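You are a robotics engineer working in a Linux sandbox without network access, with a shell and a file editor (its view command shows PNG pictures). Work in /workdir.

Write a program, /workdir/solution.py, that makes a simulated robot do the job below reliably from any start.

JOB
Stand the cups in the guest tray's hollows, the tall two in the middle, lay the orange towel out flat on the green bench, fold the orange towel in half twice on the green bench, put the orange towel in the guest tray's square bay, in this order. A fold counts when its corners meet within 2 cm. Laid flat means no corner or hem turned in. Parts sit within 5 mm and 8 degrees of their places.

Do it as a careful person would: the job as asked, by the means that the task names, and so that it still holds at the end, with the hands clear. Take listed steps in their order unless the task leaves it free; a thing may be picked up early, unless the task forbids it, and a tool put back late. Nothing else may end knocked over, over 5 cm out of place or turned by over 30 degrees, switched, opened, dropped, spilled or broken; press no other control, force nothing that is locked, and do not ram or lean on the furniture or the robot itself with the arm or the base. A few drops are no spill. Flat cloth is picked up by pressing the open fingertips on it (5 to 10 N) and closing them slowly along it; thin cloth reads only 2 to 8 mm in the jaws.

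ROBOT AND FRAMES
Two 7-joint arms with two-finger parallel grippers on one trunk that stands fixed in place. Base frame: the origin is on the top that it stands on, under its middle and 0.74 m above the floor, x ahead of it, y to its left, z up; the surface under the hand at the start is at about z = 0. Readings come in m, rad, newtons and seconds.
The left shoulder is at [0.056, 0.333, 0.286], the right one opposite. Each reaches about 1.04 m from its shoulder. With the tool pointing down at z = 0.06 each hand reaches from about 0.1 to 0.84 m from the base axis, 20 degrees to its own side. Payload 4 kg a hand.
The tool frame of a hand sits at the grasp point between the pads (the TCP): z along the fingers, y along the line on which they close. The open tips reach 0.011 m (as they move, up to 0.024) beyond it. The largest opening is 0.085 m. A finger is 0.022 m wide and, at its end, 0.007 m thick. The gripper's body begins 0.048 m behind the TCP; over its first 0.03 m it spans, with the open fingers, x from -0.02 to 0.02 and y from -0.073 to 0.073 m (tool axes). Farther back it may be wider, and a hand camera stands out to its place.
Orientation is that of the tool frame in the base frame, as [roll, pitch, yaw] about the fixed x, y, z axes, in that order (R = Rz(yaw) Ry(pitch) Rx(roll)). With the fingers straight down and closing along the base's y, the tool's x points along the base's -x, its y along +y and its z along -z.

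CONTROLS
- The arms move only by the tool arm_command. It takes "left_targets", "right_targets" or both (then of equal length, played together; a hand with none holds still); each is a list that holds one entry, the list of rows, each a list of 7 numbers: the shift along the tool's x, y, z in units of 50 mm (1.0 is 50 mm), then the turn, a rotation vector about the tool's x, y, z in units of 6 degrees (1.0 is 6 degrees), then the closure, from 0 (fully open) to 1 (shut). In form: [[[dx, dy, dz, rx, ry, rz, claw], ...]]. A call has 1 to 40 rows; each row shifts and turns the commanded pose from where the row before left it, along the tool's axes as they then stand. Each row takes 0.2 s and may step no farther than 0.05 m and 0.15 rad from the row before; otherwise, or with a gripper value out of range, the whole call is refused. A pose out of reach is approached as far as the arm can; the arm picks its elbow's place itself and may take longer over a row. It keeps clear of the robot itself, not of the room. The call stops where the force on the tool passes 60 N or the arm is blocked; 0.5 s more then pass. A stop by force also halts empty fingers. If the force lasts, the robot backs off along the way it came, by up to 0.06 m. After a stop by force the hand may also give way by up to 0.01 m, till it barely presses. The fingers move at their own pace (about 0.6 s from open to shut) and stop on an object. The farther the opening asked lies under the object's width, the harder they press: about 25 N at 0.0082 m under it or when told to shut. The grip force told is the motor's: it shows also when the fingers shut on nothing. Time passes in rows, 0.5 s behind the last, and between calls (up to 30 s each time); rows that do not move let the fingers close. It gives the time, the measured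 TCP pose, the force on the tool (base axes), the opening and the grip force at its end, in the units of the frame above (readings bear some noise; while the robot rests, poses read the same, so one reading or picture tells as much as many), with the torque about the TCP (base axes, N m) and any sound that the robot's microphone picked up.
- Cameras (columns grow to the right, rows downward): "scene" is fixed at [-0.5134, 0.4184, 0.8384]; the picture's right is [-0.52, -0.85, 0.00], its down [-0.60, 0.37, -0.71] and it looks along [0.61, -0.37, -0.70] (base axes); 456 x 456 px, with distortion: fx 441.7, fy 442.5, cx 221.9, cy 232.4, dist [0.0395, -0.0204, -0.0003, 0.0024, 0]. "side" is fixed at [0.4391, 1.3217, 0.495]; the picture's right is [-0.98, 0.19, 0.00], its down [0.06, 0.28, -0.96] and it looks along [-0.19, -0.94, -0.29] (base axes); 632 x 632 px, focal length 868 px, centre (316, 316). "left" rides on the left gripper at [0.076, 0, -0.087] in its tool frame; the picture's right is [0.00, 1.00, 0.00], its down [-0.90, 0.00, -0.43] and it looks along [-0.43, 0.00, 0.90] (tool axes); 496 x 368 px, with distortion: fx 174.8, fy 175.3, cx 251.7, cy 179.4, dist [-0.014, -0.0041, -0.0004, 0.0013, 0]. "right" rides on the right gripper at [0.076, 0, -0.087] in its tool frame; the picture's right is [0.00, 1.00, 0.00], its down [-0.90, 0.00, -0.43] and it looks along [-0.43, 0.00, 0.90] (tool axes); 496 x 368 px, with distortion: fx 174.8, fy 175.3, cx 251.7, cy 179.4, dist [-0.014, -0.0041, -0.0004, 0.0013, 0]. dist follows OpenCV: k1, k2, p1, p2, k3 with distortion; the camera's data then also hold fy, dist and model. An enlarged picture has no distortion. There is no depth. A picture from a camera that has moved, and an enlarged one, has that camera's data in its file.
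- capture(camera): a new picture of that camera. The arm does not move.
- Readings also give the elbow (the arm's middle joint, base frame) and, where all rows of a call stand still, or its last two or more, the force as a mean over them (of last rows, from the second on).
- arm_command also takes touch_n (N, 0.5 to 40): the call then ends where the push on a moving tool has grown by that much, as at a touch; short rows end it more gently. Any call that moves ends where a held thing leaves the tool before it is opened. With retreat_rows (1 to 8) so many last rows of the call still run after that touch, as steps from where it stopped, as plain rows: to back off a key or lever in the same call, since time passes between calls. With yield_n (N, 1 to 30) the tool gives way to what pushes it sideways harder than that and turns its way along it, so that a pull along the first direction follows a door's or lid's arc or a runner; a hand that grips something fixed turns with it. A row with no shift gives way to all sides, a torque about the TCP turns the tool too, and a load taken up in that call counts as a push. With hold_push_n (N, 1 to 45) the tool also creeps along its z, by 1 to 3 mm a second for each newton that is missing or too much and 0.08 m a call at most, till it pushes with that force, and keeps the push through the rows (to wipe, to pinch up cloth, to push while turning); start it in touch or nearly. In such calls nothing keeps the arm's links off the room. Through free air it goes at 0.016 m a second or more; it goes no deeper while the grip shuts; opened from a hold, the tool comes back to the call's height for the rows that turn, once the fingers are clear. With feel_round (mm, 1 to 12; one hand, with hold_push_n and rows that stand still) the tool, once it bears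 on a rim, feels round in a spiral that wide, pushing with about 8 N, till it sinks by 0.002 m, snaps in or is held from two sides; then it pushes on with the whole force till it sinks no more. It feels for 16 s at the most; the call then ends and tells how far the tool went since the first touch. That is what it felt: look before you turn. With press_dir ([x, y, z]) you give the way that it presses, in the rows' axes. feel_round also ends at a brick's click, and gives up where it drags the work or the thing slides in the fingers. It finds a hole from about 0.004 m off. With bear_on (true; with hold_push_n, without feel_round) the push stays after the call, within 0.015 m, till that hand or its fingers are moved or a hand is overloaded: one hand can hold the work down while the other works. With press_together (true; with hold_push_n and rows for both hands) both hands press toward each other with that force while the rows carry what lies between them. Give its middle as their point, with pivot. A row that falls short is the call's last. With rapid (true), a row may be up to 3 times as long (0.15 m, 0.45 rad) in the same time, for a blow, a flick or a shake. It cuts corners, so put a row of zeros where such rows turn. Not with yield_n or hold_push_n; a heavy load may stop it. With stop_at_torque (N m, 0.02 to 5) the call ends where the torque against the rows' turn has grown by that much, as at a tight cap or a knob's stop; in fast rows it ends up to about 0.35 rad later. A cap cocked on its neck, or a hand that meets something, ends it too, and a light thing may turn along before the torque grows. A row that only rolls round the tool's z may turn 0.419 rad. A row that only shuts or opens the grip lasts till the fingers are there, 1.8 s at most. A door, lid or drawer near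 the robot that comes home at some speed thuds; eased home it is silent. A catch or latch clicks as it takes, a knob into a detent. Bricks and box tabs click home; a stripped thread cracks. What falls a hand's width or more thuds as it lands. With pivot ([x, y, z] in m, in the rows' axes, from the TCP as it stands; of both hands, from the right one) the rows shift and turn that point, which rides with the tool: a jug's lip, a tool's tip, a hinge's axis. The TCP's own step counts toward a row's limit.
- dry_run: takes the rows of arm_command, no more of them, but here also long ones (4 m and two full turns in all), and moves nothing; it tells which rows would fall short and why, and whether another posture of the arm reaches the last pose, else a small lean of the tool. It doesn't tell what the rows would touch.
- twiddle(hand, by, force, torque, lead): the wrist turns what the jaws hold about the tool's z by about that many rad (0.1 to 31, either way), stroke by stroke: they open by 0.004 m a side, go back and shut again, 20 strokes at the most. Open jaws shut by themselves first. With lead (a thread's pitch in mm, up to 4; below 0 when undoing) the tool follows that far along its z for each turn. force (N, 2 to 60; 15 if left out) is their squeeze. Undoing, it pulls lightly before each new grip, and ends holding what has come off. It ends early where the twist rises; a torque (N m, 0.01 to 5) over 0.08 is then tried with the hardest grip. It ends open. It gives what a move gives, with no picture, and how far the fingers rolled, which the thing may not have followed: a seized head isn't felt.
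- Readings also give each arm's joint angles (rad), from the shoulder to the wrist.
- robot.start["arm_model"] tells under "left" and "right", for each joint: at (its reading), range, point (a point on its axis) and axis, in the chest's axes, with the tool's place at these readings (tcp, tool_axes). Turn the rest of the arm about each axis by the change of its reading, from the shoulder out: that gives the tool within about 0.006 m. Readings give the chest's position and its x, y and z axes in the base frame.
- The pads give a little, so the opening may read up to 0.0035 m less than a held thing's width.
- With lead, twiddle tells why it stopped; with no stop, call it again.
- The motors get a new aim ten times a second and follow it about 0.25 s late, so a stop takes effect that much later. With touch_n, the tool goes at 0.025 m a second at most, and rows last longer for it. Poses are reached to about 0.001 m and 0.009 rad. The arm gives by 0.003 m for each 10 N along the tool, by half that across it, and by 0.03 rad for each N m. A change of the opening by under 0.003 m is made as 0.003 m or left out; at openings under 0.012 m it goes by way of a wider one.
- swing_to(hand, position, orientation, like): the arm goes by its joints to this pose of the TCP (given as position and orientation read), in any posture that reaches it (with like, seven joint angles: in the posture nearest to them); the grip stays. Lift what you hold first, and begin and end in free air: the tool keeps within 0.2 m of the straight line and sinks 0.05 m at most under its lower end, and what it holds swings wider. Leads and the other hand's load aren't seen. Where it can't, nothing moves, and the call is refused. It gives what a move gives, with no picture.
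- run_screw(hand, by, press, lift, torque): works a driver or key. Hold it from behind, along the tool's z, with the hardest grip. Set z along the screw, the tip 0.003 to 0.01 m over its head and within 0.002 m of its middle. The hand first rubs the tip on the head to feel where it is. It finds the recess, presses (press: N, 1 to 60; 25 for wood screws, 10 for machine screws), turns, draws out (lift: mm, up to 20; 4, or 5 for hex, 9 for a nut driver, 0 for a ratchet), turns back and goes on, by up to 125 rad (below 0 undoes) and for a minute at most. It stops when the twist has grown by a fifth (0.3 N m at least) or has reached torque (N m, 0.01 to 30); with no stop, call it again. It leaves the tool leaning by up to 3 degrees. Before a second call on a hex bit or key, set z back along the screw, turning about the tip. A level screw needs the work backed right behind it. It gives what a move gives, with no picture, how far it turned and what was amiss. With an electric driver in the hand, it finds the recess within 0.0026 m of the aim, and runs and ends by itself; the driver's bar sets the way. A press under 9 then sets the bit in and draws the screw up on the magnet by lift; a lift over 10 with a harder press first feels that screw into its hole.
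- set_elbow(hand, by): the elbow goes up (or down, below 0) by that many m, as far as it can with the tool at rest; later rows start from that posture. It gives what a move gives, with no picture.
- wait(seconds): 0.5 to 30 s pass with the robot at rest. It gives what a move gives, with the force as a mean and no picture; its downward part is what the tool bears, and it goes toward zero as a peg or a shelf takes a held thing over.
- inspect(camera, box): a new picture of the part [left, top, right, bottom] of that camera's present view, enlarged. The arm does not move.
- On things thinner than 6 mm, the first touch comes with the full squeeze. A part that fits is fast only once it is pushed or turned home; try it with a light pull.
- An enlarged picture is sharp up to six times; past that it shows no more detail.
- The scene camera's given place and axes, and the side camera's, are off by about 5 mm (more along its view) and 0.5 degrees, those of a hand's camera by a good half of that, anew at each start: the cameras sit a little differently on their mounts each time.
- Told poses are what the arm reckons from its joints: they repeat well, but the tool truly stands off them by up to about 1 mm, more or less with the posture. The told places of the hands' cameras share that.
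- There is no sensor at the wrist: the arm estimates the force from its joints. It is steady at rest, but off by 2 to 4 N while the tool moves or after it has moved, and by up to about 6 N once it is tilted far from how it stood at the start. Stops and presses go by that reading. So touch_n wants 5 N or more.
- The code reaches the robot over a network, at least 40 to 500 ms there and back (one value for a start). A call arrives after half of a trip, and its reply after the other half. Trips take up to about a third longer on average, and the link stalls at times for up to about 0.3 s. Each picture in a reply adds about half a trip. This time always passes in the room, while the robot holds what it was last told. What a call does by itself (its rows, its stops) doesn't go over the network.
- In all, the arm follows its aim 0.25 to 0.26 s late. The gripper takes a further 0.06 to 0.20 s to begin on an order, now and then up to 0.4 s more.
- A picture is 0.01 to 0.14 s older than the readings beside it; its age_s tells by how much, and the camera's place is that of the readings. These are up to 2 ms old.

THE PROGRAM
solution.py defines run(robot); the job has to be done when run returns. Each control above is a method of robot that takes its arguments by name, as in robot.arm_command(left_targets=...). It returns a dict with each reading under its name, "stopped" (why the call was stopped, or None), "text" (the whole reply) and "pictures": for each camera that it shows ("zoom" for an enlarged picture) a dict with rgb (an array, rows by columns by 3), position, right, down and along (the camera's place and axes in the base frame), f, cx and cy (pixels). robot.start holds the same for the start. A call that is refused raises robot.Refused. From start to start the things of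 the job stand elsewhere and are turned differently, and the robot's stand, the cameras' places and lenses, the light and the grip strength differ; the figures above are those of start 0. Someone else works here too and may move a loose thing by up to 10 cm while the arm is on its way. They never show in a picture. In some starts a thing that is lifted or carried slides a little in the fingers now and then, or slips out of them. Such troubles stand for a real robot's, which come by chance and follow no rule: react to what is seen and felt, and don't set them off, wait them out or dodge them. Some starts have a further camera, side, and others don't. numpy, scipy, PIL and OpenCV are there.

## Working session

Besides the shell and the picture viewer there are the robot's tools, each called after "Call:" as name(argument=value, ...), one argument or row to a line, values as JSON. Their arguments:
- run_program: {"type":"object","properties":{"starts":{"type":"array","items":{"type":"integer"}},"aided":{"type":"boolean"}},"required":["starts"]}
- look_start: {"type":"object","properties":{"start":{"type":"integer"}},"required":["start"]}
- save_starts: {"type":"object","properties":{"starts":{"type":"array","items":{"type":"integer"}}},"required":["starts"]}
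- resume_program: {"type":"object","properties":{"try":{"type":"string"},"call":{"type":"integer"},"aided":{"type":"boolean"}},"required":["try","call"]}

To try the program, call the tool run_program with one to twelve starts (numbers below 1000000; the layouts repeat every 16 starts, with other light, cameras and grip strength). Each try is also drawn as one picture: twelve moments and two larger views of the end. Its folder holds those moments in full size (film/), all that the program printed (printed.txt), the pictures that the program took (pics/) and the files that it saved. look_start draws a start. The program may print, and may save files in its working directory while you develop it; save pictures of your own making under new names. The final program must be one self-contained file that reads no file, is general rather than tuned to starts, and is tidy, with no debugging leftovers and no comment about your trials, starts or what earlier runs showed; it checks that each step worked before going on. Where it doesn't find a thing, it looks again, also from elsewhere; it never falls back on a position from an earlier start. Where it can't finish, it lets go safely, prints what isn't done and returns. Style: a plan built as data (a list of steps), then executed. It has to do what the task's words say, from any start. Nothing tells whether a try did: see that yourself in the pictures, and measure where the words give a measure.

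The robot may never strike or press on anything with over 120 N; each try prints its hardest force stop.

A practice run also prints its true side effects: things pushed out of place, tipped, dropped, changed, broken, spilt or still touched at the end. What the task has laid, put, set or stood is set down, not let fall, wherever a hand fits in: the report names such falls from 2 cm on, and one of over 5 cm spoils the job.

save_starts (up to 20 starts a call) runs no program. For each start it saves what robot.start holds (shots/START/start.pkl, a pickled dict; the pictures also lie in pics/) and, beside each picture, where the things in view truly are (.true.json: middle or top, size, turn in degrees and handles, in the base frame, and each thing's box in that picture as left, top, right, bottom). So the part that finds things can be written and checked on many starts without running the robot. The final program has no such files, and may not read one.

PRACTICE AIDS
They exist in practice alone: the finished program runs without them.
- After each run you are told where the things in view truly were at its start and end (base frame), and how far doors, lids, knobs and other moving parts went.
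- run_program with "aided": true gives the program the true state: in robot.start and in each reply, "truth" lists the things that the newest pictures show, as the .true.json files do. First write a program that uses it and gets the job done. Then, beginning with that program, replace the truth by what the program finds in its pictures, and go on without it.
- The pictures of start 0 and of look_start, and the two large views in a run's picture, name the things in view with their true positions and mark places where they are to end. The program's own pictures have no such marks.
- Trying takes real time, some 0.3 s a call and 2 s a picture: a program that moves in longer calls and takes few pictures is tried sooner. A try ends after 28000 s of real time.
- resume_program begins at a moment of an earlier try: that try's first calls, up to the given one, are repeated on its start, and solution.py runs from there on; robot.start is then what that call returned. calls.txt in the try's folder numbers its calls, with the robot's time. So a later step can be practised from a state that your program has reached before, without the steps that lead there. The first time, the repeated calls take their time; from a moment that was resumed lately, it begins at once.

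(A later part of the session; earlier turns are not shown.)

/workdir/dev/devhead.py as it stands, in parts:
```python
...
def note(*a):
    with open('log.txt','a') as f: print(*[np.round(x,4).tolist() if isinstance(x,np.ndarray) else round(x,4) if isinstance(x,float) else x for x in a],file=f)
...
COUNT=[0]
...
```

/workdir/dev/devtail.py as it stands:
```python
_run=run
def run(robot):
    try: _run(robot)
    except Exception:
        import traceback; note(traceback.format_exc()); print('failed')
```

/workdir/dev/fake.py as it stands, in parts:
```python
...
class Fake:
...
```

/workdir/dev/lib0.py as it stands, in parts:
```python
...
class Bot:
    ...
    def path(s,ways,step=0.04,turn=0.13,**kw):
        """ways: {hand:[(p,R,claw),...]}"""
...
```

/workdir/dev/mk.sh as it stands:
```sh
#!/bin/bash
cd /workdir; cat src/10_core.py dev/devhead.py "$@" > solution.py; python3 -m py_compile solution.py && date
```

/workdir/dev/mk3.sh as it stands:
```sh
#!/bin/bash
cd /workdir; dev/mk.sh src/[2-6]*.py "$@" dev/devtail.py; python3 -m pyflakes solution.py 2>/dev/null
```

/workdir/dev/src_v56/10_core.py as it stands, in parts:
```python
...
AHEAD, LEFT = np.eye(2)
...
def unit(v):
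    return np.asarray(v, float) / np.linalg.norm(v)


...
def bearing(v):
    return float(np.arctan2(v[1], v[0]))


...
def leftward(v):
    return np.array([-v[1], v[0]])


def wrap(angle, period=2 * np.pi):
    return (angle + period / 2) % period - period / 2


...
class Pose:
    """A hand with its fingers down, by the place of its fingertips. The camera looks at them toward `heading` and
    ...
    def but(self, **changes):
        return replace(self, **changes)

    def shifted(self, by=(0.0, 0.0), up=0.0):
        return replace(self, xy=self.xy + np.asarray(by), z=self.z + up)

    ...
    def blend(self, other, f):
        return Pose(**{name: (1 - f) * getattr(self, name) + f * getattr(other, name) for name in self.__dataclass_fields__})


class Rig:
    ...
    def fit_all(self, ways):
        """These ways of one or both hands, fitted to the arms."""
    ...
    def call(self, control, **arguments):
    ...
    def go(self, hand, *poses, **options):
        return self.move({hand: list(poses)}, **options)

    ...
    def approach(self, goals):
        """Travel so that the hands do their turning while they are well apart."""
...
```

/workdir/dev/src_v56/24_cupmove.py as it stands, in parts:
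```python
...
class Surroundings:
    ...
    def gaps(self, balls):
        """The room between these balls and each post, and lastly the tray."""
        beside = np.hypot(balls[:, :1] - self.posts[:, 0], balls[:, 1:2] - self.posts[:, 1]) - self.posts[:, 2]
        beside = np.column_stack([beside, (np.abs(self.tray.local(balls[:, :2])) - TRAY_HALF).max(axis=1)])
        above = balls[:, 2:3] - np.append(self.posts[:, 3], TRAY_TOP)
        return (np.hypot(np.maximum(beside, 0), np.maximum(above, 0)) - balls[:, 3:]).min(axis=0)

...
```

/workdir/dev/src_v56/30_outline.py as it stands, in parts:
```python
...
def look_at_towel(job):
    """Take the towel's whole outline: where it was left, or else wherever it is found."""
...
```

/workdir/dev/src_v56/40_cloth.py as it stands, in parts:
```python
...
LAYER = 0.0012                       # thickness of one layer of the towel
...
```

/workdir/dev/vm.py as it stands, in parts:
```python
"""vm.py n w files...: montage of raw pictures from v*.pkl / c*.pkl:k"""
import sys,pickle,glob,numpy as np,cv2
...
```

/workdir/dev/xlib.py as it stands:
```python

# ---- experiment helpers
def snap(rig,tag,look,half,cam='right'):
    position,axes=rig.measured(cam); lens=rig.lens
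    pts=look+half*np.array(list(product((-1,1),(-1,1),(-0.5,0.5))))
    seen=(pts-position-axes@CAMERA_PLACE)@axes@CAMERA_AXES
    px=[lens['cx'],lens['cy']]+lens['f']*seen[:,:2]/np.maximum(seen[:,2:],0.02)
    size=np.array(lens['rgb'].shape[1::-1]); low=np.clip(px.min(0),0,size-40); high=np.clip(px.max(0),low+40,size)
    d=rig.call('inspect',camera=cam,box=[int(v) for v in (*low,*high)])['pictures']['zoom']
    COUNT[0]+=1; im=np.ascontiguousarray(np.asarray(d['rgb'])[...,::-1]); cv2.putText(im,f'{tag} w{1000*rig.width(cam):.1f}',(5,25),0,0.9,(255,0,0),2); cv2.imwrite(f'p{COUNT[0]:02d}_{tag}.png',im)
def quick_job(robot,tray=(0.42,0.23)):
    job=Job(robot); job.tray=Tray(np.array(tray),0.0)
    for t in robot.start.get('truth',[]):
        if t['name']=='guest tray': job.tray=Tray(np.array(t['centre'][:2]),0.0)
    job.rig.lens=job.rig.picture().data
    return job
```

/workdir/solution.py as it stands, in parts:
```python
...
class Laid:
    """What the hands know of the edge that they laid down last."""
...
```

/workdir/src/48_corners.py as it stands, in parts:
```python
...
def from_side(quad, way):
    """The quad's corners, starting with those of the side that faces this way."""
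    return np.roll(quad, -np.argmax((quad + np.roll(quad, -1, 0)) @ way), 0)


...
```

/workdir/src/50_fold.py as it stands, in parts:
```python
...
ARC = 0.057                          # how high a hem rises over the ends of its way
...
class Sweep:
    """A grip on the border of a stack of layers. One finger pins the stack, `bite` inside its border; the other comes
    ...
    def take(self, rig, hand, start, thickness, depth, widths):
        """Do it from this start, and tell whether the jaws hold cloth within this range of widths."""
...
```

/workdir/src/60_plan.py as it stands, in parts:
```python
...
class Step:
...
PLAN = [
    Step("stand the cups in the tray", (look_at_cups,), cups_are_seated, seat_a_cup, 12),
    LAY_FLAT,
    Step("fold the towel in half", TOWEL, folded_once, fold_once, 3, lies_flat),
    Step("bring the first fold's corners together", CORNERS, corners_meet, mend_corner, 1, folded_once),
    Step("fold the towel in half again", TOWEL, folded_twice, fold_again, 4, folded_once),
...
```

View /workdir/tmp/m.png

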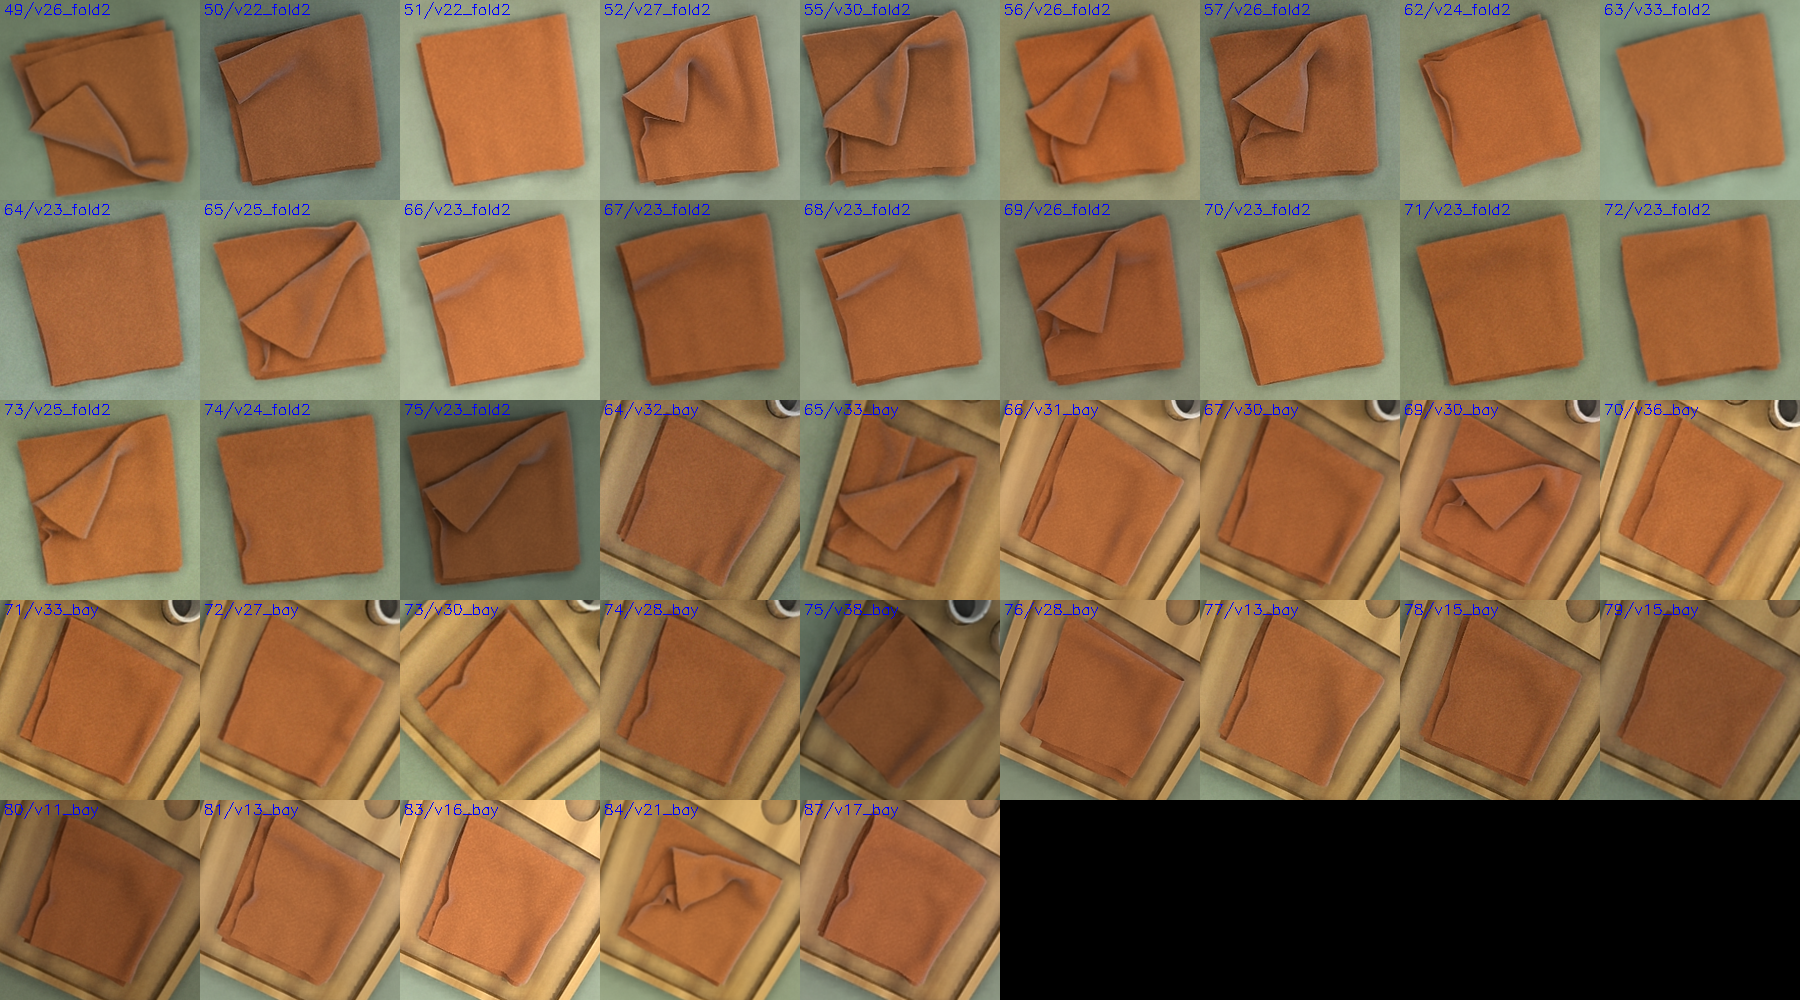

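```bash
cd /workdir; cp -r src dev/src_v63; cat > dev/y1.py <<'E'

def shot(rig,tag,cam='right'):
    d=rig.call('capture',camera=cam)['pictures'][cam]; COUNT[0]+=1
    im=np.ascontiguousarray(np.asarray(d['rgb'])[...,::-1]); cv2.imwrite(f'p{COUNT[0]:02d}_{tag}.png',im)
def fold_again(job):
    rig, hand, bite = job.rig, "right", 0.042
    var=KK%3; note('VAR',var)
    a, b, c, d = from_side(job.towel.quad, LEFT)
    outward, aside = leftward(unit(c - d)), job.laid.onward * (0.028,0.028,0.012)[var]
    sweep = Sweep((a + b) / 2 + aside * unit(b - a), leftward(unit(b - a)), bite, LAYER)
    start = Pose(sweep.pin, 0.02, sweep.start.heading, 0.0)
    end = Pose((c + d) / 2 + aside * unit(c - d) - outward * (bite - 0.004), 0.016,
               start.heading + wrap(bearing(outward) - bearing(sweep.inward)), 0.0)
    arc = [start.blend(end, (1 - np.cos(t)) / 2).shifted(up=ARC * np.sin(t)) for t in np.linspace(0, np.pi, 17)]
    apart = end.but(opening=0.03)
    off = [end.blend(apart, 0.5), apart, apart, apart.but(z=0.06), apart.but(z=0.09)]
    runs=((-0.035, 0.08), (-0.035, 0.03), (-0.035, 0.012), (bite + 0.004, 0.009), (bite + 0.004, 0.08))
    way = rig.fit_all({hand: [sweep.start] + arc + off})[hand]
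    if not sweep.take(rig, hand, way[0], 1.3 * LAYER, 0.0045, (0.0015, 0.02)):
        return
    shot(rig,'pinched')
    job.folds, job.towel_left = 2, ((a + b + 3 * c + 3 * d) / 8, 0.14)
    rig.go(hand, *way[1:10], step=0.02); shot(rig,'top')
    rig.go(hand, *way[10:13], step=0.02); shot(rig,'late')
    rig.go(hand, *way[13:1 + len(arc)], step=0.02); shot(rig,'end')
    rig.go(hand, *way[1 + len(arc):], step=0.012)
    gaps(rig, 'free'); shot(rig,'free')
    hem=job.laid.onward*unit(c-d); mid=(c+d)/2-outward*(bite-0.004)
    def run_stroke(p,runs,tag):
        w=rig.fit_all({hand:[p.shifted(outward*run).but(z=z) for run,z in runs]})[hand]
        rig.go(hand,w[0].but(z=0.09)); rig.go(hand,*w,step=0.015); gaps(rig,tag); shot(rig,tag)
    if var==1:
        run_stroke(end.but(xy=mid-0.04*hem),runs,'crease')
        run_stroke(end,runs,'hem')
    else:
        run_stroke(Pose(mid,0,end.heading+np.pi/2,0.07),runs,'wide')
        look_at_towel(job); rig.approach({hand:way[-1]})
        run_stroke(end.but(xy=mid+0.028*hem),runs,'hem')
PLAN[0]=Step("tray",(look_at_bay,),lambda job:True,None,0)
PLAN[3]=replace(PLAN[3],tries=int(KK==82))
PLAN[4]=replace(PLAN[4],act=fold_again,tries=1)
PLAN[5]=replace(PLAN[5],tries=0)
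del PLAN[6:]
E
dev/mk3.sh dev/y1.py; cat dev/fk9.py | head -40
```

```text
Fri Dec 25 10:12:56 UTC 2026
import sys,os,glob; sys.path[:0]=['/workdir','/workdir/dev']; os.chdir('/workdir/tmp')
import solution as S,fake,numpy as np
S.see_tips=lambda *a:np.array([[0,0,0.001],[0.02*np.random.rand()+0.005,0,0.01]])
for k,on in ((10,-1),(0,1),(9,-1),(9,1),(6,1),(6,-1),(11,-1),(1,1),(3,-1)):
    open('log.txt','w').close(); S.KK=k
    V=lambda t:sorted(glob.glob(f'/workdir/runs/041_start{k}/v*_{t}.pkl'))
    tray={9:(0.37,0.38),6:(0.37,0.23),11:(0.42,0.28)}.get(k,(0.42,0.23))
    F=fake.Fake(k,[]); job=S.quick_job(F,tray)
    def see(tag,folds,spot):
        F.views=V(tag)[:1]*30; job.folds=folds; job.towel_left=spot,0.18; job.laid=S.Laid(job.work,on,False); S.look_at_towel(job)
    see('fold1',1,job.work); S.look_at_corners(job); S.mend_corner(job); S.fold_again(job); job.folds=1; S.flatten(job)
    see('fold2',2,job.work-[0,0.07]); S.look_at_corners(job); S.mend_corner(job); S.carry_to_bay(job); S.flatten(job)
    see('bay',2,job.tray.bay); S.look_at_corners(job); S.mend_in_bay(job); S.mend_corner(job); S.slide_to_middle(job); S.flatten(job)
    L=open('log.txt').read().split('\n')
    print(k,on,[l.split()[2] for l in L if l.startswith('TIPS')],[ (l.count(''),) and [x for x in L[i+2].split('|')[1:3] if 'w0.031' in x or 'w0.004' in x][0][:28] for i,l in enumerate(L) if l.startswith('HANGOUT') and 0],[l for l in L if 'TROUB' in l],F.t)
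```

```bash
cd /workdir; cat > dev/fk10.py <<'E'
import sys,os,glob; sys.path[:0]=['/workdir','/workdir/dev']; os.chdir('/workdir/tmp')
import solution as S,fake,numpy as np
S.see_tips=lambda *a:np.array([[0,0,0.001],[0.02*np.random.rand()+0.005,0,0.01]])
S.shot=lambda *a:None
for k,on in ((10,-1),(0,1),(9,-1),(9,1),(6,1),(6,-1),(11,-1),(1,1),(3,-1)):
    open('log.txt','w').close(); S.KK=k
    V=lambda t:sorted(glob.glob(f'/workdir/runs/041_start{k}/v*_{t}.pkl'))
    tray={9:(0.37,0.38),6:(0.37,0.23),11:(0.42,0.28)}.get(k,(0.42,0.23))
    F=fake.Fake(k,[]); job=S.quick_job(F,tray)
    def see(tag,folds,spot):
        F.views=V(tag)[:1]*30; job.folds=folds; job.towel_left=spot,0.18; job.laid=S.Laid(job.work,on,False); S.look_at_towel(job)
    see('fold1',1,job.work); F.views=V('fold2')[:1]*30; t=F.t; S.fold_again(job)
    L=open('log.txt').read().split('\n')
    print(k,on,[l for l in L if 'TROUB' in l or 'HELD' in l],F.t-t)
E
dev/mk3.sh dev/xlib.py dev/y1.py; python3 dev/fk10.py; dev/mk3.sh dev/y1.py
```

```text
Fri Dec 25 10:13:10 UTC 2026
10 -1 ['HELD [0.004]'] 31.800000000000008
0 1 ['HELD [0.004]'] 48.400000000000006
9 -1 ['HELD [0.004]'] 48.400000000000006
9 1 ['HELD [0.004]'] 48.20000000000002
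6 1 ['HELD [0.004]'] 48.80000000000001
6 -1 ['HELD [0.004]'] 48.80000000000001
11 -1 ['HELD [0.004]'] 48.60000000000001
1 1 ['HELD [0.004]'] 31.8
3 -1 ['HELD [0.004]'] 48.80000000000001
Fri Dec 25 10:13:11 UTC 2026
```

Call:
run_program(
  starts=[80,81,82,83,84,85,86,87,88,89,90,91],
  aided=true,
)

```text
start 80: the program ran to its end; ended at 252 s after 106 calls; force stops 0; side effects: none; picture: runs/064_start80/film.png
truly, at the start (base frame, m): low tasting cup middle [0.213, 0.237, 0.014], turned -147.0 degrees; tall aroma cup middle [0.025, 0.18, 0.025], turned -79.0 degrees; tall aroma cup middle [0.1, 0.132, 0.025], turned 3.0 degrees; low tasting cup middle [0.183, 0.085, 0.014], turned -44.0 degrees; orange towel middle [0.408, -0.195, 0.019], its own corners [[0.423, -0.109, 0.002], [0.378, -0.175, 0.001], [0.329, -0.248, 0.001], [0.531, -0.184, 0.01]], 24% lying open; green bench top [0.345, -0.195, 0.0], turned -90.0 degrees; guest tray's square bay top [0.452, 0.23, 0.006], turned -90.0 degrees; guest tray middle [0.42, 0.23, 0.009], turned -90.0 degrees; red tape gun middle [0.253, 0.552, 0.029], turned 5.0 degrees; leaflet middle [0.603, 0.775, 0.133], turned -90.0 degrees
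truly, at the end (base frame, m): low tasting cup middle [0.213, 0.237, 0.014], turned -147.0 degrees; tall aroma cup middle [0.025, 0.18, 0.025], turned -79.0 degrees; tall aroma cup middle [0.1, 0.132, 0.025], turned 3.0 degrees; low tasting cup middle [0.183, 0.085, 0.014], turned -44.0 degrees; orange towel middle [0.423, -0.185, 0.005], its own corners [[0.495, -0.263, 0.008], [0.489, -0.215, 0.001], [0.494, -0.212, 0.001], [0.494, -0.267, 0.007]], 29% lying open; green bench top [0.345, -0.195, 0.0], turned -90.0 degrees; guest tray's square bay top [0.452, 0.23, 0.006], turned -90.0 degrees; folded teal t-shirt middle [0.33, -0.61, 0.031], turned -89.0 degrees; folded teal t-shirt middle [0.34, -0.606, 0.01], turned -91.0 degrees; teal t-shirt middle [0.629, -0.624, 0.032], its own corners (two of the hem, then the upper outer ends) [[0.611, -0.685, 0.007], [0.606, -0.625, 0.006], [0.609, -0.542, 0.006], [0.662, -0.693, 0.006]], the middle of its top edge [0.649, -0.57, 0.011], 22% lying open; bamboo basket middle [0.62, -0.63, 0.03], turned -90.0 degrees
done

start 81: the program ran to its end; ended at 290 s after 128 calls; force stops 0; side effects: none; picture: runs/064_start81/film.png
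truly, at the start (base frame, m): low tasting cup middle [0.133, 0.248, 0.014], turned -149.0 degrees; tall aroma cup middle [0.181, -0.034, 0.025], turned 55.0 degrees; tall aroma cup middle [0.242, 0.065, 0.025], turned -85.0 degrees; low tasting cup middle [0.092, 0.129, 0.014], turned 173.0 degrees; orange towel middle [0.336, -0.192, 0.019], its own corners [[0.345, -0.106, 0.002], [0.309, -0.172, 0.001], [0.254, -0.239, 0.002], [0.456, -0.179, 0.016]], 23% lying open; green bench top [0.345, -0.195, 0.0], turned -90.0 degrees; guest tray's square bay top [0.452, 0.23, 0.006], turned -90.0 degrees; guest tray middle [0.42, 0.23, 0.009], turned -90.0 degrees
truly, at the end (base frame, m): low tasting cup middle [0.133, 0.248, 0.014], turned -149.0 degrees; tall aroma cup middle [0.181, -0.034, 0.025], turned 55.0 degrees; tall aroma cup middle [0.168, 0.037, 0.017], turned 177.0 degrees; low tasting cup middle [0.092, 0.129, 0.014], turned 173.0 degrees; orange towel middle [0.423, -0.154, 0.008], its own corners [[0.487, -0.225, 0.003], [0.486, -0.206, 0.001], [0.492, -0.209, 0.002], [0.482, -0.225, 0.001]], 25% lying open; green bench top [0.345, -0.195, 0.0], turned -90.0 degrees; guest tray's square bay top [0.452, 0.23, 0.006], turned -90.0 degrees; folded teal t-shirt middle [0.33, -0.61, 0.031], turned -89.0 degrees; folded teal t-shirt middle [0.34, -0.606, 0.01], turned -91.0 degrees; teal t-shirt middle [0.629, -0.624, 0.032], its own corners (two of the hem, then the upper outer ends) [[0.611, -0.685, 0.007], [0.605, -0.625, 0.006], [0.609, -0.542, 0.006], [0.662, -0.693, 0.006]], the middle of its top edge [0.649, -0.57, 0.011], 22% lying open; bamboo basket middle [0.62, -0.63, 0.03], turned -90.0 degrees
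truly, parts that move: brown carton right top flap turns from 90 (shut) to 0 (open) degrees: -0 at the start, -0 to -0 on the way, -0 at the end; brown carton back top flap turns from 90 (shut) to 0 (open) degrees: 0 at the start, 0 to 0 on the way, 0 at the end; brown carton right wall turns from 90 (shut) to 0 (open) degrees: 2 at the start, 2 to 2 on the way, 2 at the end; brown carton back wall turns from 90 (shut) to 0 (open) degrees: 178 at the start, 178 to 178 on the way, 178 at the end; brown carton right bottom flap turns from 90 (shut) to 0 (open) degrees: -0 at the start, -0 to -0 on the way, -0 at the end; brown carton back bottom flap turns from 90 (shut) to 0 (open) degrees: 0 at the start, 0 to 0 on the way, 0 at the end
done

start 82: the program ran to its end; ended at 240 s after 104 calls; force stops 0; side effects: none; picture: runs/064_start82/film.png
truly, at the start (base frame, m): low tasting cup middle [0.198, 0.125, 0.014], turned -149.0 degrees; tall aroma cup middle [0.091, 0.174, 0.025], turned 32.0 degrees; tall aroma cup middle [0.287, 0.072, 0.025], turned 93.0 degrees; low tasting cup middle [0.203, 0.282, 0.014], turned 76.0 degrees; orange towel middle [0.385, -0.156, 0.018], its own corners [[0.338, -0.055, 0.001], [0.353, -0.145, 0.001], [0.358, -0.294, 0.002], [0.469, -0.095, 0.021]], 23% lying open; green bench top [0.345, -0.195, 0.0], turned -90.0 degrees; guest tray's square bay top [0.452, 0.23, 0.006], turned -90.0 degrees; guest tray middle [0.42, 0.23, 0.009], turned -90.0 degrees; red tape gun middle [0.253, 0.552, 0.029], turned 5.0 degrees
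truly, at the end (base frame, m): low tasting cup middle [0.198, 0.125, 0.014], turned -149.0 degrees; tall aroma cup middle [0.091, 0.174, 0.025], turned 32.0 degrees; tall aroma cup middle [0.287, 0.077, 0.025], turned 85.0 degrees; low tasting cup middle [0.203, 0.282, 0.014], turned 76.0 degrees; orange towel middle [0.424, -0.152, 0.005], its own corners [[0.487, -0.218, 0.015], [0.486, -0.213, 0.001], [0.485, -0.217, 0.003], [0.488, -0.222, 0.004]], 27% lying open; green bench top [0.345, -0.195, 0.0], turned -90.0 degrees; guest tray's square bay top [0.452, 0.23, 0.006], turned -90.0 degrees; folded teal t-shirt middle [0.33, -0.61, 0.031], turned -89.0 degrees; folded teal t-shirt middle [0.34, -0.606, 0.01], turned -91.0 degrees; teal t-shirt middle [0.629, -0.624, 0.032], its own corners (two of the hem, then the upper outer ends) [[0.611, -0.685, 0.007], [0.606, -0.625, 0.006], [0.609, -0.542, 0.006], [0.662, -0.693, 0.006]], the middle of its top edge [0.649, -0.57, 0.011], 22% lying open; bamboo basket middle [0.62, -0.63, 0.03], turned -90.0 degrees
truly, parts that move: brown carton back top flap turns from 90 (shut) to 0 (open) degrees: 0 at the start, 0 to 0 on the way, 0 at the end; brown carton back wall turns from 90 (shut) to 0 (open) degrees: 178 at the start, 178 to 178 on the way, 178 at the end; brown carton right bottom flap turns from 90 (shut) to 0 (open) degrees: -0 at the start, -0 to -0 on the way, -0 at the end
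done

start 83: the program ran to its end; ended at 271 s after 110 calls; force stops 0; side effects: none; picture: runs/064_start83/film.png
truly, at the start (base frame, m): low tasting cup middle [0.157, 0.306, 0.014], turned 104.0 degrees; tall aroma cup middle [0.23, 0.166, 0.025], turned 24.0 degrees; tall aroma cup middle [0.235, 0.059, 0.025], turned -28.0 degrees; low tasting cup middle [0.072, 0.091, 0.014], turned -93.0 degrees; orange towel middle [0.428, -0.257, 0.017], its own corners [[0.43, -0.169, 0.003], [0.402, -0.239, 0.001], [0.343, -0.33, 0.004], [0.536, -0.221, 0.013]], 25% lying open; green bench top [0.345, -0.195, 0.0], turned -90.0 degrees; guest tray's square bay top [0.452, 0.23, 0.006], turned -90.0 degrees; guest tray middle [0.42, 0.23, 0.009], turned -90.0 degrees; red tape gun middle [0.253, 0.552, 0.029], turned 5.0 degrees
truly, at the end (base frame, m): low tasting cup middle [0.157, 0.306, 0.014], turned 104.0 degrees; tall aroma cup middle [0.23, 0.166, 0.025], turned 24.0 degrees; tall aroma cup middle [0.235, 0.06, 0.025], turned -26.0 degrees; low tasting cup middle [0.072, 0.091, 0.014], turned -93.0 degrees; orange towel middle [0.421, -0.156, 0.005], its own corners [[0.477, -0.224, 0.012], [0.483, -0.219, 0.001], [0.487, -0.219, 0.002], [0.481, -0.225, 0.005]], 26% lying open; green bench top [0.345, -0.195, 0.0], turned -90.0 degrees; guest tray's square bay top [0.452, 0.23, 0.006], turned -90.0 degrees; folded teal t-shirt middle [0.33, -0.61, 0.031], turned -89.0 degrees; folded teal t-shirt middle [0.34, -0.606, 0.01], turned -91.0 degrees; teal t-shirt middle [0.629, -0.624, 0.032], its own corners (two of the hem, then the upper outer ends) [[0.611, -0.685, 0.007], [0.606, -0.625, 0.006], [0.609, -0.542, 0.006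], [0.662, -0.693, 0.006]], the middle of its top edge [0.649, -0.57, 0.011], 22% lying open; bamboo basket middle [0.62, -0.63, 0.03], turned -90.0 degrees
truly, parts that move: brown carton right top flap turns from 90 (shut) to 0 (open) degrees: -0 at the start, -0 to -0 on the way, -0 at the end; brown carton back top flap turns from 90 (shut) to 0 (open) degrees: 0 at the start, 0 to 0 on the way, 0 at the end; brown carton right wall turns from 90 (shut) to 0 (open) degrees: 2 at the start, 2 to 2 on the way, 2 at the end; brown carton back wall turns from 90 (shut) to 0 (open) degrees: 178 at the start, 178 to 178 on the way, 178 at the end; brown carton right bottom flap turns from 90 (shut) to 0 (open) degrees: -0 at the start, -0 to -0 on the way, -0 at the end
done

start 84: the program ran to its end; ended at 258 s after 107 calls; force stops 0; side effects: none; picture: runs/064_start84/film.png
truly, at the start (base frame, m): low tasting cup middle [0.155, 0.342, 0.014], turned 88.0 degrees; tall aroma cup middle [0.181, 0.006, 0.025], turned 109.0 degrees; tall aroma cup middle [0.198, 0.269, 0.025], turned -162.0 degrees; low tasting cup middle [0.084, 0.056, 0.014], turned 172.0 degrees; orange towel middle [0.407, -0.25, 0.018], its own corners [[0.402, -0.143, 0.001], [0.374, -0.229, 0.001], [0.336, -0.345, 0.019], [0.503, -0.209, 0.019]], 24% lying open; green bench top [0.345, -0.195, 0.0], turned -90.0 degrees; guest tray's square bay top [0.452, 0.23, 0.006], turned -90.0 degrees; guest tray middle [0.42, 0.23, 0.009], turned -90.0 degrees; red tape gun middle [0.254, 0.552, 0.029], turned 5.0 degrees; leaflet middle [0.604, 0.775, 0.133], turned -90.0 degrees
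truly, at the end (base frame, m): low tasting cup middle [0.155, 0.342, 0.014], turned 88.0 degrees; tall aroma cup middle [0.181, 0.006, 0.025], turned 109.0 degrees; tall aroma cup middle [0.198, 0.269, 0.025], turned -162.0 degrees; low tasting cup middle [0.084, 0.056, 0.014], turned 172.0 degrees; orange towel middle [0.421, -0.155, 0.006], its own corners [[0.471, -0.231, 0.01], [0.49, -0.212, 0.001], [0.49, -0.21, 0.003], [0.48, -0.224, 0.002]], 25% lying open; green bench top [0.345, -0.195, 0.0], turned -90.0 degrees; guest tray's square bay top [0.452, 0.23, 0.006], turned -90.0 degrees; folded teal t-shirt middle [0.33, -0.61, 0.031], turned -89.0 degrees; folded teal t-shirt middle [0.34, -0.606, 0.01], turned -91.0 degrees; teal t-shirt middle [0.629, -0.624, 0.032], its own corners (two of the hem, then the upper outer ends) [[0.611, -0.685, 0.007], [0.605, -0.625, 0.006], [0.609, -0.542, 0.006], [0.662, -0.693, 0.006]], the middle of its top edge [0.649, -0.57, 0.011], 22% lying open; bamboo basket middle [0.62, -0.63, 0.03], turned -90.0 degrees
truly, parts that move: brown carton back top flap turns from 90 (shut) to 0 (open) degrees: 0 at the start, 0 to 0 on the way, 0 at the end; brown carton back wall turns from 90 (shut) to 0 (open) degrees: 178 at the start, 178 to 178 on the way, 178 at the end
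done

start 85: the program ran to its end; ended at 403 s after 157 calls; force stops 0; side effects: none; picture: runs/064_start85/film.png
truly, at the start (base frame, m): low tasting cup middle [0.167, 0.231, 0.014], turned -67.0 degrees; tall aroma cup middle [0.241, 0.295, 0.025], turned -156.0 degrees; tall aroma cup middle [0.087, 0.063, 0.025], turned 104.0 degrees; low tasting cup middle [0.18, 0.015, 0.014], turned -177.0 degrees; orange towel middle [0.436, -0.2, 0.017], its own corners [[0.408, -0.12, 0.002], [0.406, -0.193, 0.001], [0.377, -0.263, 0.002], [0.547, -0.145, 0.017]], 24% lying open; green bench top [0.345, -0.195, 0.0], turned -90.0 degrees; guest tray's square bay top [0.452, 0.23, 0.006], turned -90.0 degrees; guest tray middle [0.42, 0.23, 0.009], turned -90.0 degrees; red tape gun middle [0.253, 0.552, 0.029], turned 5.0 degrees
truly, at the end (base frame, m): low tasting cup middle [0.167, 0.231, 0.014], turned -67.0 degrees; tall aroma cup middle [0.241, 0.295, 0.025], turned -156.0 degrees; tall aroma cup middle [0.087, 0.063, 0.025], turned 104.0 degrees; low tasting cup middle [0.18, 0.015, 0.014], turned -177.0 degrees; orange towel middle [0.423, -0.168, 0.007], its own corners [[0.499, -0.214, 0.002], [0.497, -0.23, 0.001], [0.493, -0.226, 0.017], [0.49, -0.21, 0.001]], 26% lying open; green bench top [0.345, -0.195, 0.0], turned -90.0 degrees; guest tray's square bay top [0.452, 0.23, 0.006], turned -90.0 degrees; folded teal t-shirt middle [0.33, -0.61, 0.031], turned -89.0 degrees; folded teal t-shirt middle [0.34, -0.606, 0.01], turned -91.0 degrees; teal t-shirt middle [0.629, -0.624, 0.032], its own corners (two of the hem, then the upper outer ends) [[0.611, -0.685, 0.007], [0.606, -0.625, 0.006], [0.609, -0.542, 0.006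], [0.662, -0.693, 0.006]], the middle of its top edge [0.649, -0.57, 0.011], 22% lying open; bamboo basket middle [0.62, -0.63, 0.03], turned -90.0 degrees
truly, parts that move: brown carton right top flap turns from 90 (shut) to 0 (open) degrees: -0 at the start, -0 to -0 on the way, -0 at the end; brown carton back top flap turns from 90 (shut) to 0 (open) degrees: 0 at the start, 0 to 0 on the way, 0 at the end; brown carton right wall turns from 90 (shut) to 0 (open) degrees: 2 at the start, 2 to 2 on the way, 2 at the end; brown carton back wall turns from 90 (shut) to 0 (open) degrees: 178 at the start, 178 to 178 on the way, 178 at the end; brown carton right bottom flap turns from 90 (shut) to 0 (open) degrees: -0 at the start, -0 to -0 on the way, -0 at the end; brown carton back bottom flap turns from 90 (shut) to 0 (open) degrees: 0 at the start, 0 to 0 on the way, 0 at the end
done

start 86: the program ran to its end; ended at 258 s after 112 calls; force stops 0; side effects: none; picture: runs/064_start86/film.png
truly, at the start (base frame, m): low tasting cup middle [0.107, -0.014, 0.014], turned 161.0 degrees; tall aroma cup middle [0.185, 0.227, 0.025], turned 178.0 degrees; tall aroma cup middle [0.198, 0.13, 0.025], turned 159.0 degrees; low tasting cup middle [0.073, 0.232, 0.014], turned -43.0 degrees; orange towel middle [0.369, -0.172, 0.018], its own corners [[0.338, -0.09, 0.007], [0.342, -0.167, 0.001], [0.315, -0.268, 0.002], [0.453, -0.103, 0.011]], 24% lying open; green bench top [0.295, -0.195, 0.0], turned -90.0 degrees; guest tray's square bay top [0.402, 0.23, 0.006], turned -90.0 degrees; guest tray middle [0.37, 0.23, 0.009], turned -90.0 degrees; red tape gun middle [0.203, 0.552, 0.029], turned 5.0 degrees
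truly, at the end (base frame, m): low tasting cup middle [0.107, -0.014, 0.014], turned 161.0 degrees; tall aroma cup middle [0.185, 0.227, 0.025], turned 178.0 degrees; tall aroma cup middle [0.198, 0.13, 0.025], turned 159.0 degrees; low tasting cup middle [0.073, 0.232, 0.014], turned -43.0 degrees; orange towel middle [0.397, -0.194, 0.006], its own corners [[0.468, -0.251, 0.016], [0.475, -0.235, 0.001], [0.481, -0.234, 0.001], [0.478, -0.24, 0.008]], 26% lying open; green bench top [0.295, -0.195, 0.0], turned -90.0 degrees; guest tray's square bay top [0.402, 0.23, 0.006], turned -90.0 degrees; folded teal t-shirt middle [0.28, -0.61, 0.031], turned -89.0 degrees; folded teal t-shirt middle [0.29, -0.606, 0.01], turned -91.0 degrees; teal t-shirt middle [0.579, -0.624, 0.032], its own corners (two of the hem, then the upper outer ends) [[0.561, -0.685, 0.007], [0.556, -0.625, 0.006], [0.559, -0.542, 0.006], [0.612, -0.693, 0.006]], the middle of its top edge [0.599, -0.57, 0.011], 22% lying open; bamboo basket middle [0.57, -0.63, 0.03], turned -90.0 degrees
truly, parts that move: brown carton right top flap turns from 90 (shut) to 0 (open) degrees: -0 at the start, -0 to -0 on the way, -0 at the end; brown carton back top flap turns from 90 (shut) to 0 (open) degrees: 0 at the start, 0 to 0 on the way, 0 at the end; brown carton right wall turns from 90 (shut) to 0 (open) degrees: 2 at the start, 2 to 2 on the way, 2 at the end; brown carton back wall turns from 90 (shut) to 0 (open) degrees: 178 at the start, 178 to 178 on the way, 178 at the end
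done

start 87: the program ran to its end; ended at 304 s after 131 calls; force stops 0; side effects: none; picture: runs/064_start87/film.png
truly, at the start (base frame, m): low tasting cup middle [0.118, 0.148, 0.014], turned 64.0 degrees; tall aroma cup middle [0.139, 0.065, 0.025], turned -74.0 degrees; tall aroma cup middle [0.193, 0.358, 0.025], turned 88.0 degrees; low tasting cup middle [0.233, 0.195, 0.014], turned 130.0 degrees; orange towel middle [0.408, -0.29, 0.015], its own corners [[0.433, -0.204, 0.003], [0.386, -0.268, 0.001], [0.307, -0.343, 0.002], [0.514, -0.266, 0.001]], 25% lying open; green bench top [0.345, -0.195, 0.0], turned -90.0 degrees; guest tray's square bay top [0.452, 0.23, 0.006], turned -90.0 degrees; guest tray middle [0.42, 0.23, 0.009], turned -90.0 degrees; red tape gun middle [0.253, 0.552, 0.029], turned 5.0 degrees
truly, at the end (base frame, m): low tasting cup middle [0.118, 0.148, 0.014], turned 64.0 degrees; tall aroma cup middle [0.139, 0.065, 0.025], turned -74.0 degrees; tall aroma cup middle [0.193, 0.358, 0.025], turned 88.0 degrees; low tasting cup middle [0.233, 0.195, 0.014], turned 130.0 degrees; orange towel middle [0.422, -0.154, 0.006], its own corners [[0.47, -0.229, 0.011], [0.482, -0.218, 0.001], [0.49, -0.218, 0.001], [0.48, -0.223, 0.006]], 26% lying open; green bench top [0.345, -0.195, 0.0], turned -90.0 degrees; guest tray's square bay top [0.452, 0.23, 0.006], turned -90.0 degrees; folded teal t-shirt middle [0.33, -0.61, 0.031], turned -89.0 degrees; folded teal t-shirt middle [0.34, -0.606, 0.01], turned -91.0 degrees; teal t-shirt middle [0.629, -0.624, 0.032], its own corners (two of the hem, then the upper outer ends) [[0.611, -0.685, 0.007], [0.606, -0.625, 0.006], [0.609, -0.542, 0.006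], [0.662, -0.693, 0.006]], the middle of its top edge [0.649, -0.57, 0.011], 22% lying open; bamboo basket middle [0.62, -0.63, 0.03], turned -90.0 degrees
truly, parts that move: brown carton right top flap turns from 90 (shut) to 0 (open) degrees: -0 at the start, -0 to -0 on the way, -0 at the end; brown carton back top flap turns from 90 (shut) to 0 (open) degrees: 0 at the start, 0 to 0 on the way, 0 at the end; brown carton right wall turns from 90 (shut) to 0 (open) degrees: 2 at the start, 2 to 2 on the way, 2 at the end; brown carton back wall turns from 90 (shut) to 0 (open) degrees: 178 at the start, 178 to 178 on the way, 178 at the end; brown carton right bottom flap turns from 90 (shut) to 0 (open) degrees: -0 at the start, -0 to -0 on the way, -0 at the end; brown carton back bottom flap turns from 90 (shut) to 0 (open) degrees: 0 at the start, 0 to 0 on the way, 0 at the end
done

start 88: the program ran to its end; ended at 235 s after 104 calls; force stops 0; side effects: none; picture: runs/064_start88/film.png
truly, at the start (base frame, m): low tasting cup middle [0.143, 0.087, 0.014], turned -16.0 degrees; tall aroma cup middle [0.12, 0.219, 0.025], turned -80.0 degrees; tall aroma cup middle [0.179, -0.005, 0.025], turned 155.0 degrees; low tasting cup middle [0.161, 0.307, 0.014], turned 129.0 degrees; orange towel middle [0.356, -0.185, 0.018], its own corners [[0.305, -0.062, 0.001], [0.328, -0.16, 0.001], [0.296, -0.224, 0.001], [0.478, -0.173, 0.006]], 25% lying open; green bench top [0.345, -0.195, 0.0], turned -90.0 degrees; guest tray's square bay top [0.452, 0.23, 0.006], turned -90.0 degrees; guest tray middle [0.42, 0.23, 0.009], turned -90.0 degrees; red tape gun middle [0.254, 0.552, 0.029], turned 5.0 degrees
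truly, at the end (base frame, m): low tasting cup middle [0.143, 0.087, 0.014], turned -16.0 degrees; tall aroma cup middle [0.12, 0.219, 0.025], turned -80.0 degrees; tall aroma cup middle [0.179, -0.005, 0.025], turned 155.0 degrees; low tasting cup middle [0.161, 0.307, 0.014], turned 129.0 degrees; orange towel middle [0.42, -0.183, 0.007], its own corners [[0.492, -0.218, 0.021], [0.501, -0.209, 0.001], [0.507, -0.205, 0.004], [0.5, -0.225, 0.021]], 26% lying open; green bench top [0.345, -0.195, 0.0], turned -90.0 degrees; guest tray's square bay top [0.452, 0.23, 0.006], turned -90.0 degrees; folded teal t-shirt middle [0.33, -0.61, 0.031], turned -89.0 degrees; folded teal t-shirt middle [0.34, -0.606, 0.01], turned -91.0 degrees; teal t-shirt middle [0.629, -0.624, 0.032], its own corners (two of the hem, then the upper outer ends) [[0.611, -0.685, 0.007], [0.605, -0.625, 0.006], [0.609, -0.542, 0.006], [0.662, -0.693, 0.006]], the middle of its top edge [0.649, -0.57, 0.011], 22% lying open; bamboo basket middle [0.62, -0.63, 0.03], turned -90.0 degrees
truly, parts that move: brown carton right top flap turns from 90 (shut) to 0 (open) degrees: -0 at the start, -0 to -0 on the way, -0 at the end; brown carton back top flap turns from 90 (shut) to 0 (open) degrees: 0 at the start, 0 to 0 on the way, 0 at the end; brown carton right wall turns from 90 (shut) to 0 (open) degrees: 2 at the start, 2 to 2 on the way, 2 at the end; brown carton back wall turns from 90 (shut) to 0 (open) degrees: 178 at the start, 178 to 178 on the way, 178 at the end; brown carton right bottom flap turns from 90 (shut) to 0 (open) degrees: -0 at the start, -0 to -0 on the way, -0 at the end
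done

start 89: the program ran to its end; ended at 257 s after 109 calls; force stops 0; side effects: none; picture: runs/064_start89/film.png
truly, at the start (base frame, m): low tasting cup middle [0.191, 0.261, 0.014], turned -74.0 degrees; tall aroma cup middle [0.0, 0.462, 0.025], turned 96.0 degrees; tall aroma cup middle [0.106, 0.231, 0.025], turned -10.0 degrees; low tasting cup middle [0.168, 0.39, 0.014], turned 50.0 degrees; orange towel middle [0.414, -0.021, 0.017], its own corners [[0.418, 0.065, 0.002], [0.388, -0.004, 0.001], [0.332, -0.101, 0.004], [0.522, 0.005, 0.018]], 23% lying open; green bench top [0.295, -0.045, 0.0], turned -90.0 degrees; guest tray's square bay top [0.402, 0.38, 0.006], turned -90.0 degrees; guest tray middle [0.37, 0.38, 0.009], turned -90.0 degrees; red tape gun middle [0.204, 0.702, 0.029], turned 5.0 degrees
truly, at the end (base frame, m): low tasting cup middle [0.191, 0.261, 0.014], turned -74.0 degrees; tall aroma cup middle [0.0, 0.462, 0.025], turned 96.0 degrees; tall aroma cup middle [0.106, 0.231, 0.025], turned -10.0 degrees; low tasting cup middle [0.168, 0.39, 0.014], turned 50.0 degrees; orange towel middle [0.404, -0.1, 0.006], its own corners [[0.453, -0.184, 0.006], [0.457, -0.162, 0.001], [0.462, -0.164, 0.001], [0.467, -0.171, 0.003]], 27% lying open; green bench top [0.295, -0.045, 0.0], turned -90.0 degrees; guest tray's square bay top [0.402, 0.38, 0.006], turned -90.0 degrees; folded teal t-shirt middle [0.28, -0.46, 0.031], turned -89.0 degrees; folded teal t-shirt middle [0.29, -0.456, 0.01], turned -91.0 degrees; teal t-shirt middle [0.579, -0.474, 0.032], its own corners (two of the hem, then the upper outer ends) [[0.561, -0.535, 0.007], [0.555, -0.475, 0.006], [0.559, -0.392, 0.006], [0.612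, -0.543, 0.006]], the middle of its top edge [0.599, -0.42, 0.011], 22% lying open; bamboo basket middle [0.57, -0.48, 0.03], turned -90.0 degrees
done

start 90: the program ran to its end; ended at 291 s after 108 calls; force stops 0; side effects: none; picture: runs/064_start90/film.png
truly, at the start (base frame, m): low tasting cup middle [0.24, 0.305, 0.014], turned 94.0 degrees; tall aroma cup middle [0.233, 0.245, 0.025], turned -179.0 degrees; tall aroma cup middle [0.215, 0.121, 0.025], turned -152.0 degrees; low tasting cup middle [0.048, 0.151, 0.014], turned 37.0 degrees; orange towel middle [0.375, -0.149, 0.015], its own corners [[0.401, -0.065, 0.002], [0.353, -0.127, 0.001], [0.272, -0.215, 0.001], [0.48, -0.139, 0.002]], 24% lying open; green bench top [0.345, -0.195, 0.0], turned -90.0 degrees; guest tray's square bay top [0.452, 0.23, 0.006], turned -90.0 degrees; guest tray middle [0.42, 0.23, 0.009], turned -90.0 degrees; red tape gun middle [0.254, 0.552, 0.029], turned 5.0 degrees
truly, at the end (base frame, m): low tasting cup middle [0.24, 0.305, 0.014], turned 94.0 degrees; tall aroma cup middle [0.233, 0.245, 0.025], turned -179.0 degrees; tall aroma cup middle [0.215, 0.121, 0.025], turned -152.0 degrees; low tasting cup middle [0.048, 0.151, 0.014], turned 37.0 degrees; orange towel middle [0.425, -0.168, 0.006], its own corners [[0.497, -0.222, 0.013], [0.5, -0.21, 0.001], [0.505, -0.214, 0.002], [0.504, -0.221, 0.004]], 26% lying open; green bench top [0.345, -0.195, 0.0], turned -90.0 degrees; guest tray's square bay top [0.452, 0.23, 0.006], turned -90.0 degrees; folded teal t-shirt middle [0.33, -0.61, 0.031], turned -89.0 degrees; folded teal t-shirt middle [0.34, -0.606, 0.01], turned -91.0 degrees; teal t-shirt middle [0.629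, -0.624, 0.032], its own corners (two of the hem, then the upper outer ends) [[0.611, -0.685, 0.007], [0.605, -0.625, 0.006], [0.609, -0.542, 0.006], [0.662, -0.693, 0.006]], the middle of its top edge [0.649, -0.57, 0.011], 22% lying open; bamboo basket middle [0.62, -0.63, 0.03], turned -90.0 degrees
truly, parts that move: brown carton back top flap turns from 90 (shut) to 0 (open) degrees: 0 at the start, 0 to 0 on the way, 0 at the end; brown carton back wall turns from 90 (shut) to 0 (open) degrees: 178 at the start, 178 to 178 on the way, 178 at the end; brown carton right bottom flap turns from 90 (shut) to 0 (open) degrees: -0 at the start, -0 to -0 on the way, -0 at the end; brown carton back bottom flap turns from 90 (shut) to 0 (open) degrees: 0 at the start, 0 to 0 on the way, 0 at the end
done

start 91: the program ran to its end; ended at 251 s after 105 calls; force stops 0; side effects: none; picture: runs/064_start91/film.png
truly, at the start (base frame, m): low tasting cup middle [0.223, 0.268, 0.014], turned 44.0 degrees; tall aroma cup middle [0.183, 0.14, 0.025], turned 34.0 degrees; tall aroma cup middle [0.124, 0.246, 0.025], turned -144.0 degrees; low tasting cup middle [0.176, 0.352, 0.014], turned 161.0 degrees; orange towel middle [0.395, -0.206, 0.016], its own corners [[0.389, -0.121, 0.002], [0.363, -0.194, 0.001], [0.321, -0.302, 0.004], [0.495, -0.159, 0.002]], 25% lying open; green bench top [0.345, -0.145, 0.0], turned -90.0 degrees; guest tray's square bay top [0.452, 0.28, 0.006], turned -90.0 degrees; guest tray middle [0.42, 0.28, 0.009], turned -90.0 degrees; red tape gun middle [0.253, 0.602, 0.029], turned 5.0 degrees
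truly, at the end (base frame, m): low tasting cup middle [0.223, 0.268, 0.014], turned 44.0 degrees; tall aroma cup middle [0.183, 0.14, 0.025], turned 34.0 degrees; tall aroma cup middle [0.124, 0.246, 0.025], turned -144.0 degrees; low tasting cup middle [0.176, 0.352, 0.014], turned 161.0 degrees; orange towel middle [0.424, -0.13, 0.006], its own corners [[0.494, -0.17, 0.018], [0.499, -0.161, 0.001], [0.506, -0.161, 0.003], [0.507, -0.193, 0.008]], 27% lying open; green bench top [0.345, -0.145, 0.0], turned -90.0 degrees; guest tray's square bay top [0.452, 0.28, 0.006], turned -90.0 degrees; folded teal t-shirt middle [0.33, -0.56, 0.031], turned -89.0 degrees; folded teal t-shirt middle [0.34, -0.556, 0.01], turned -91.0 degrees; teal t-shirt middle [0.629, -0.574, 0.032], its own corners (two of the hem, then the upper outer ends) [[0.611, -0.635, 0.007], [0.606, -0.575, 0.006], [0.609, -0.492, 0.006], [0.662, -0.643, 0.006]], the middle of its top edge [0.649, -0.52, 0.011], 22% lying open; bamboo basket middle [0.62, -0.58, 0.03], turned -90.0 degrees
truly, parts that move: brown carton back top flap turns from 90 (shut) to 0 (open) degrees: 0 at the start, 0 to 0 on the way, 0 at the end
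done
```

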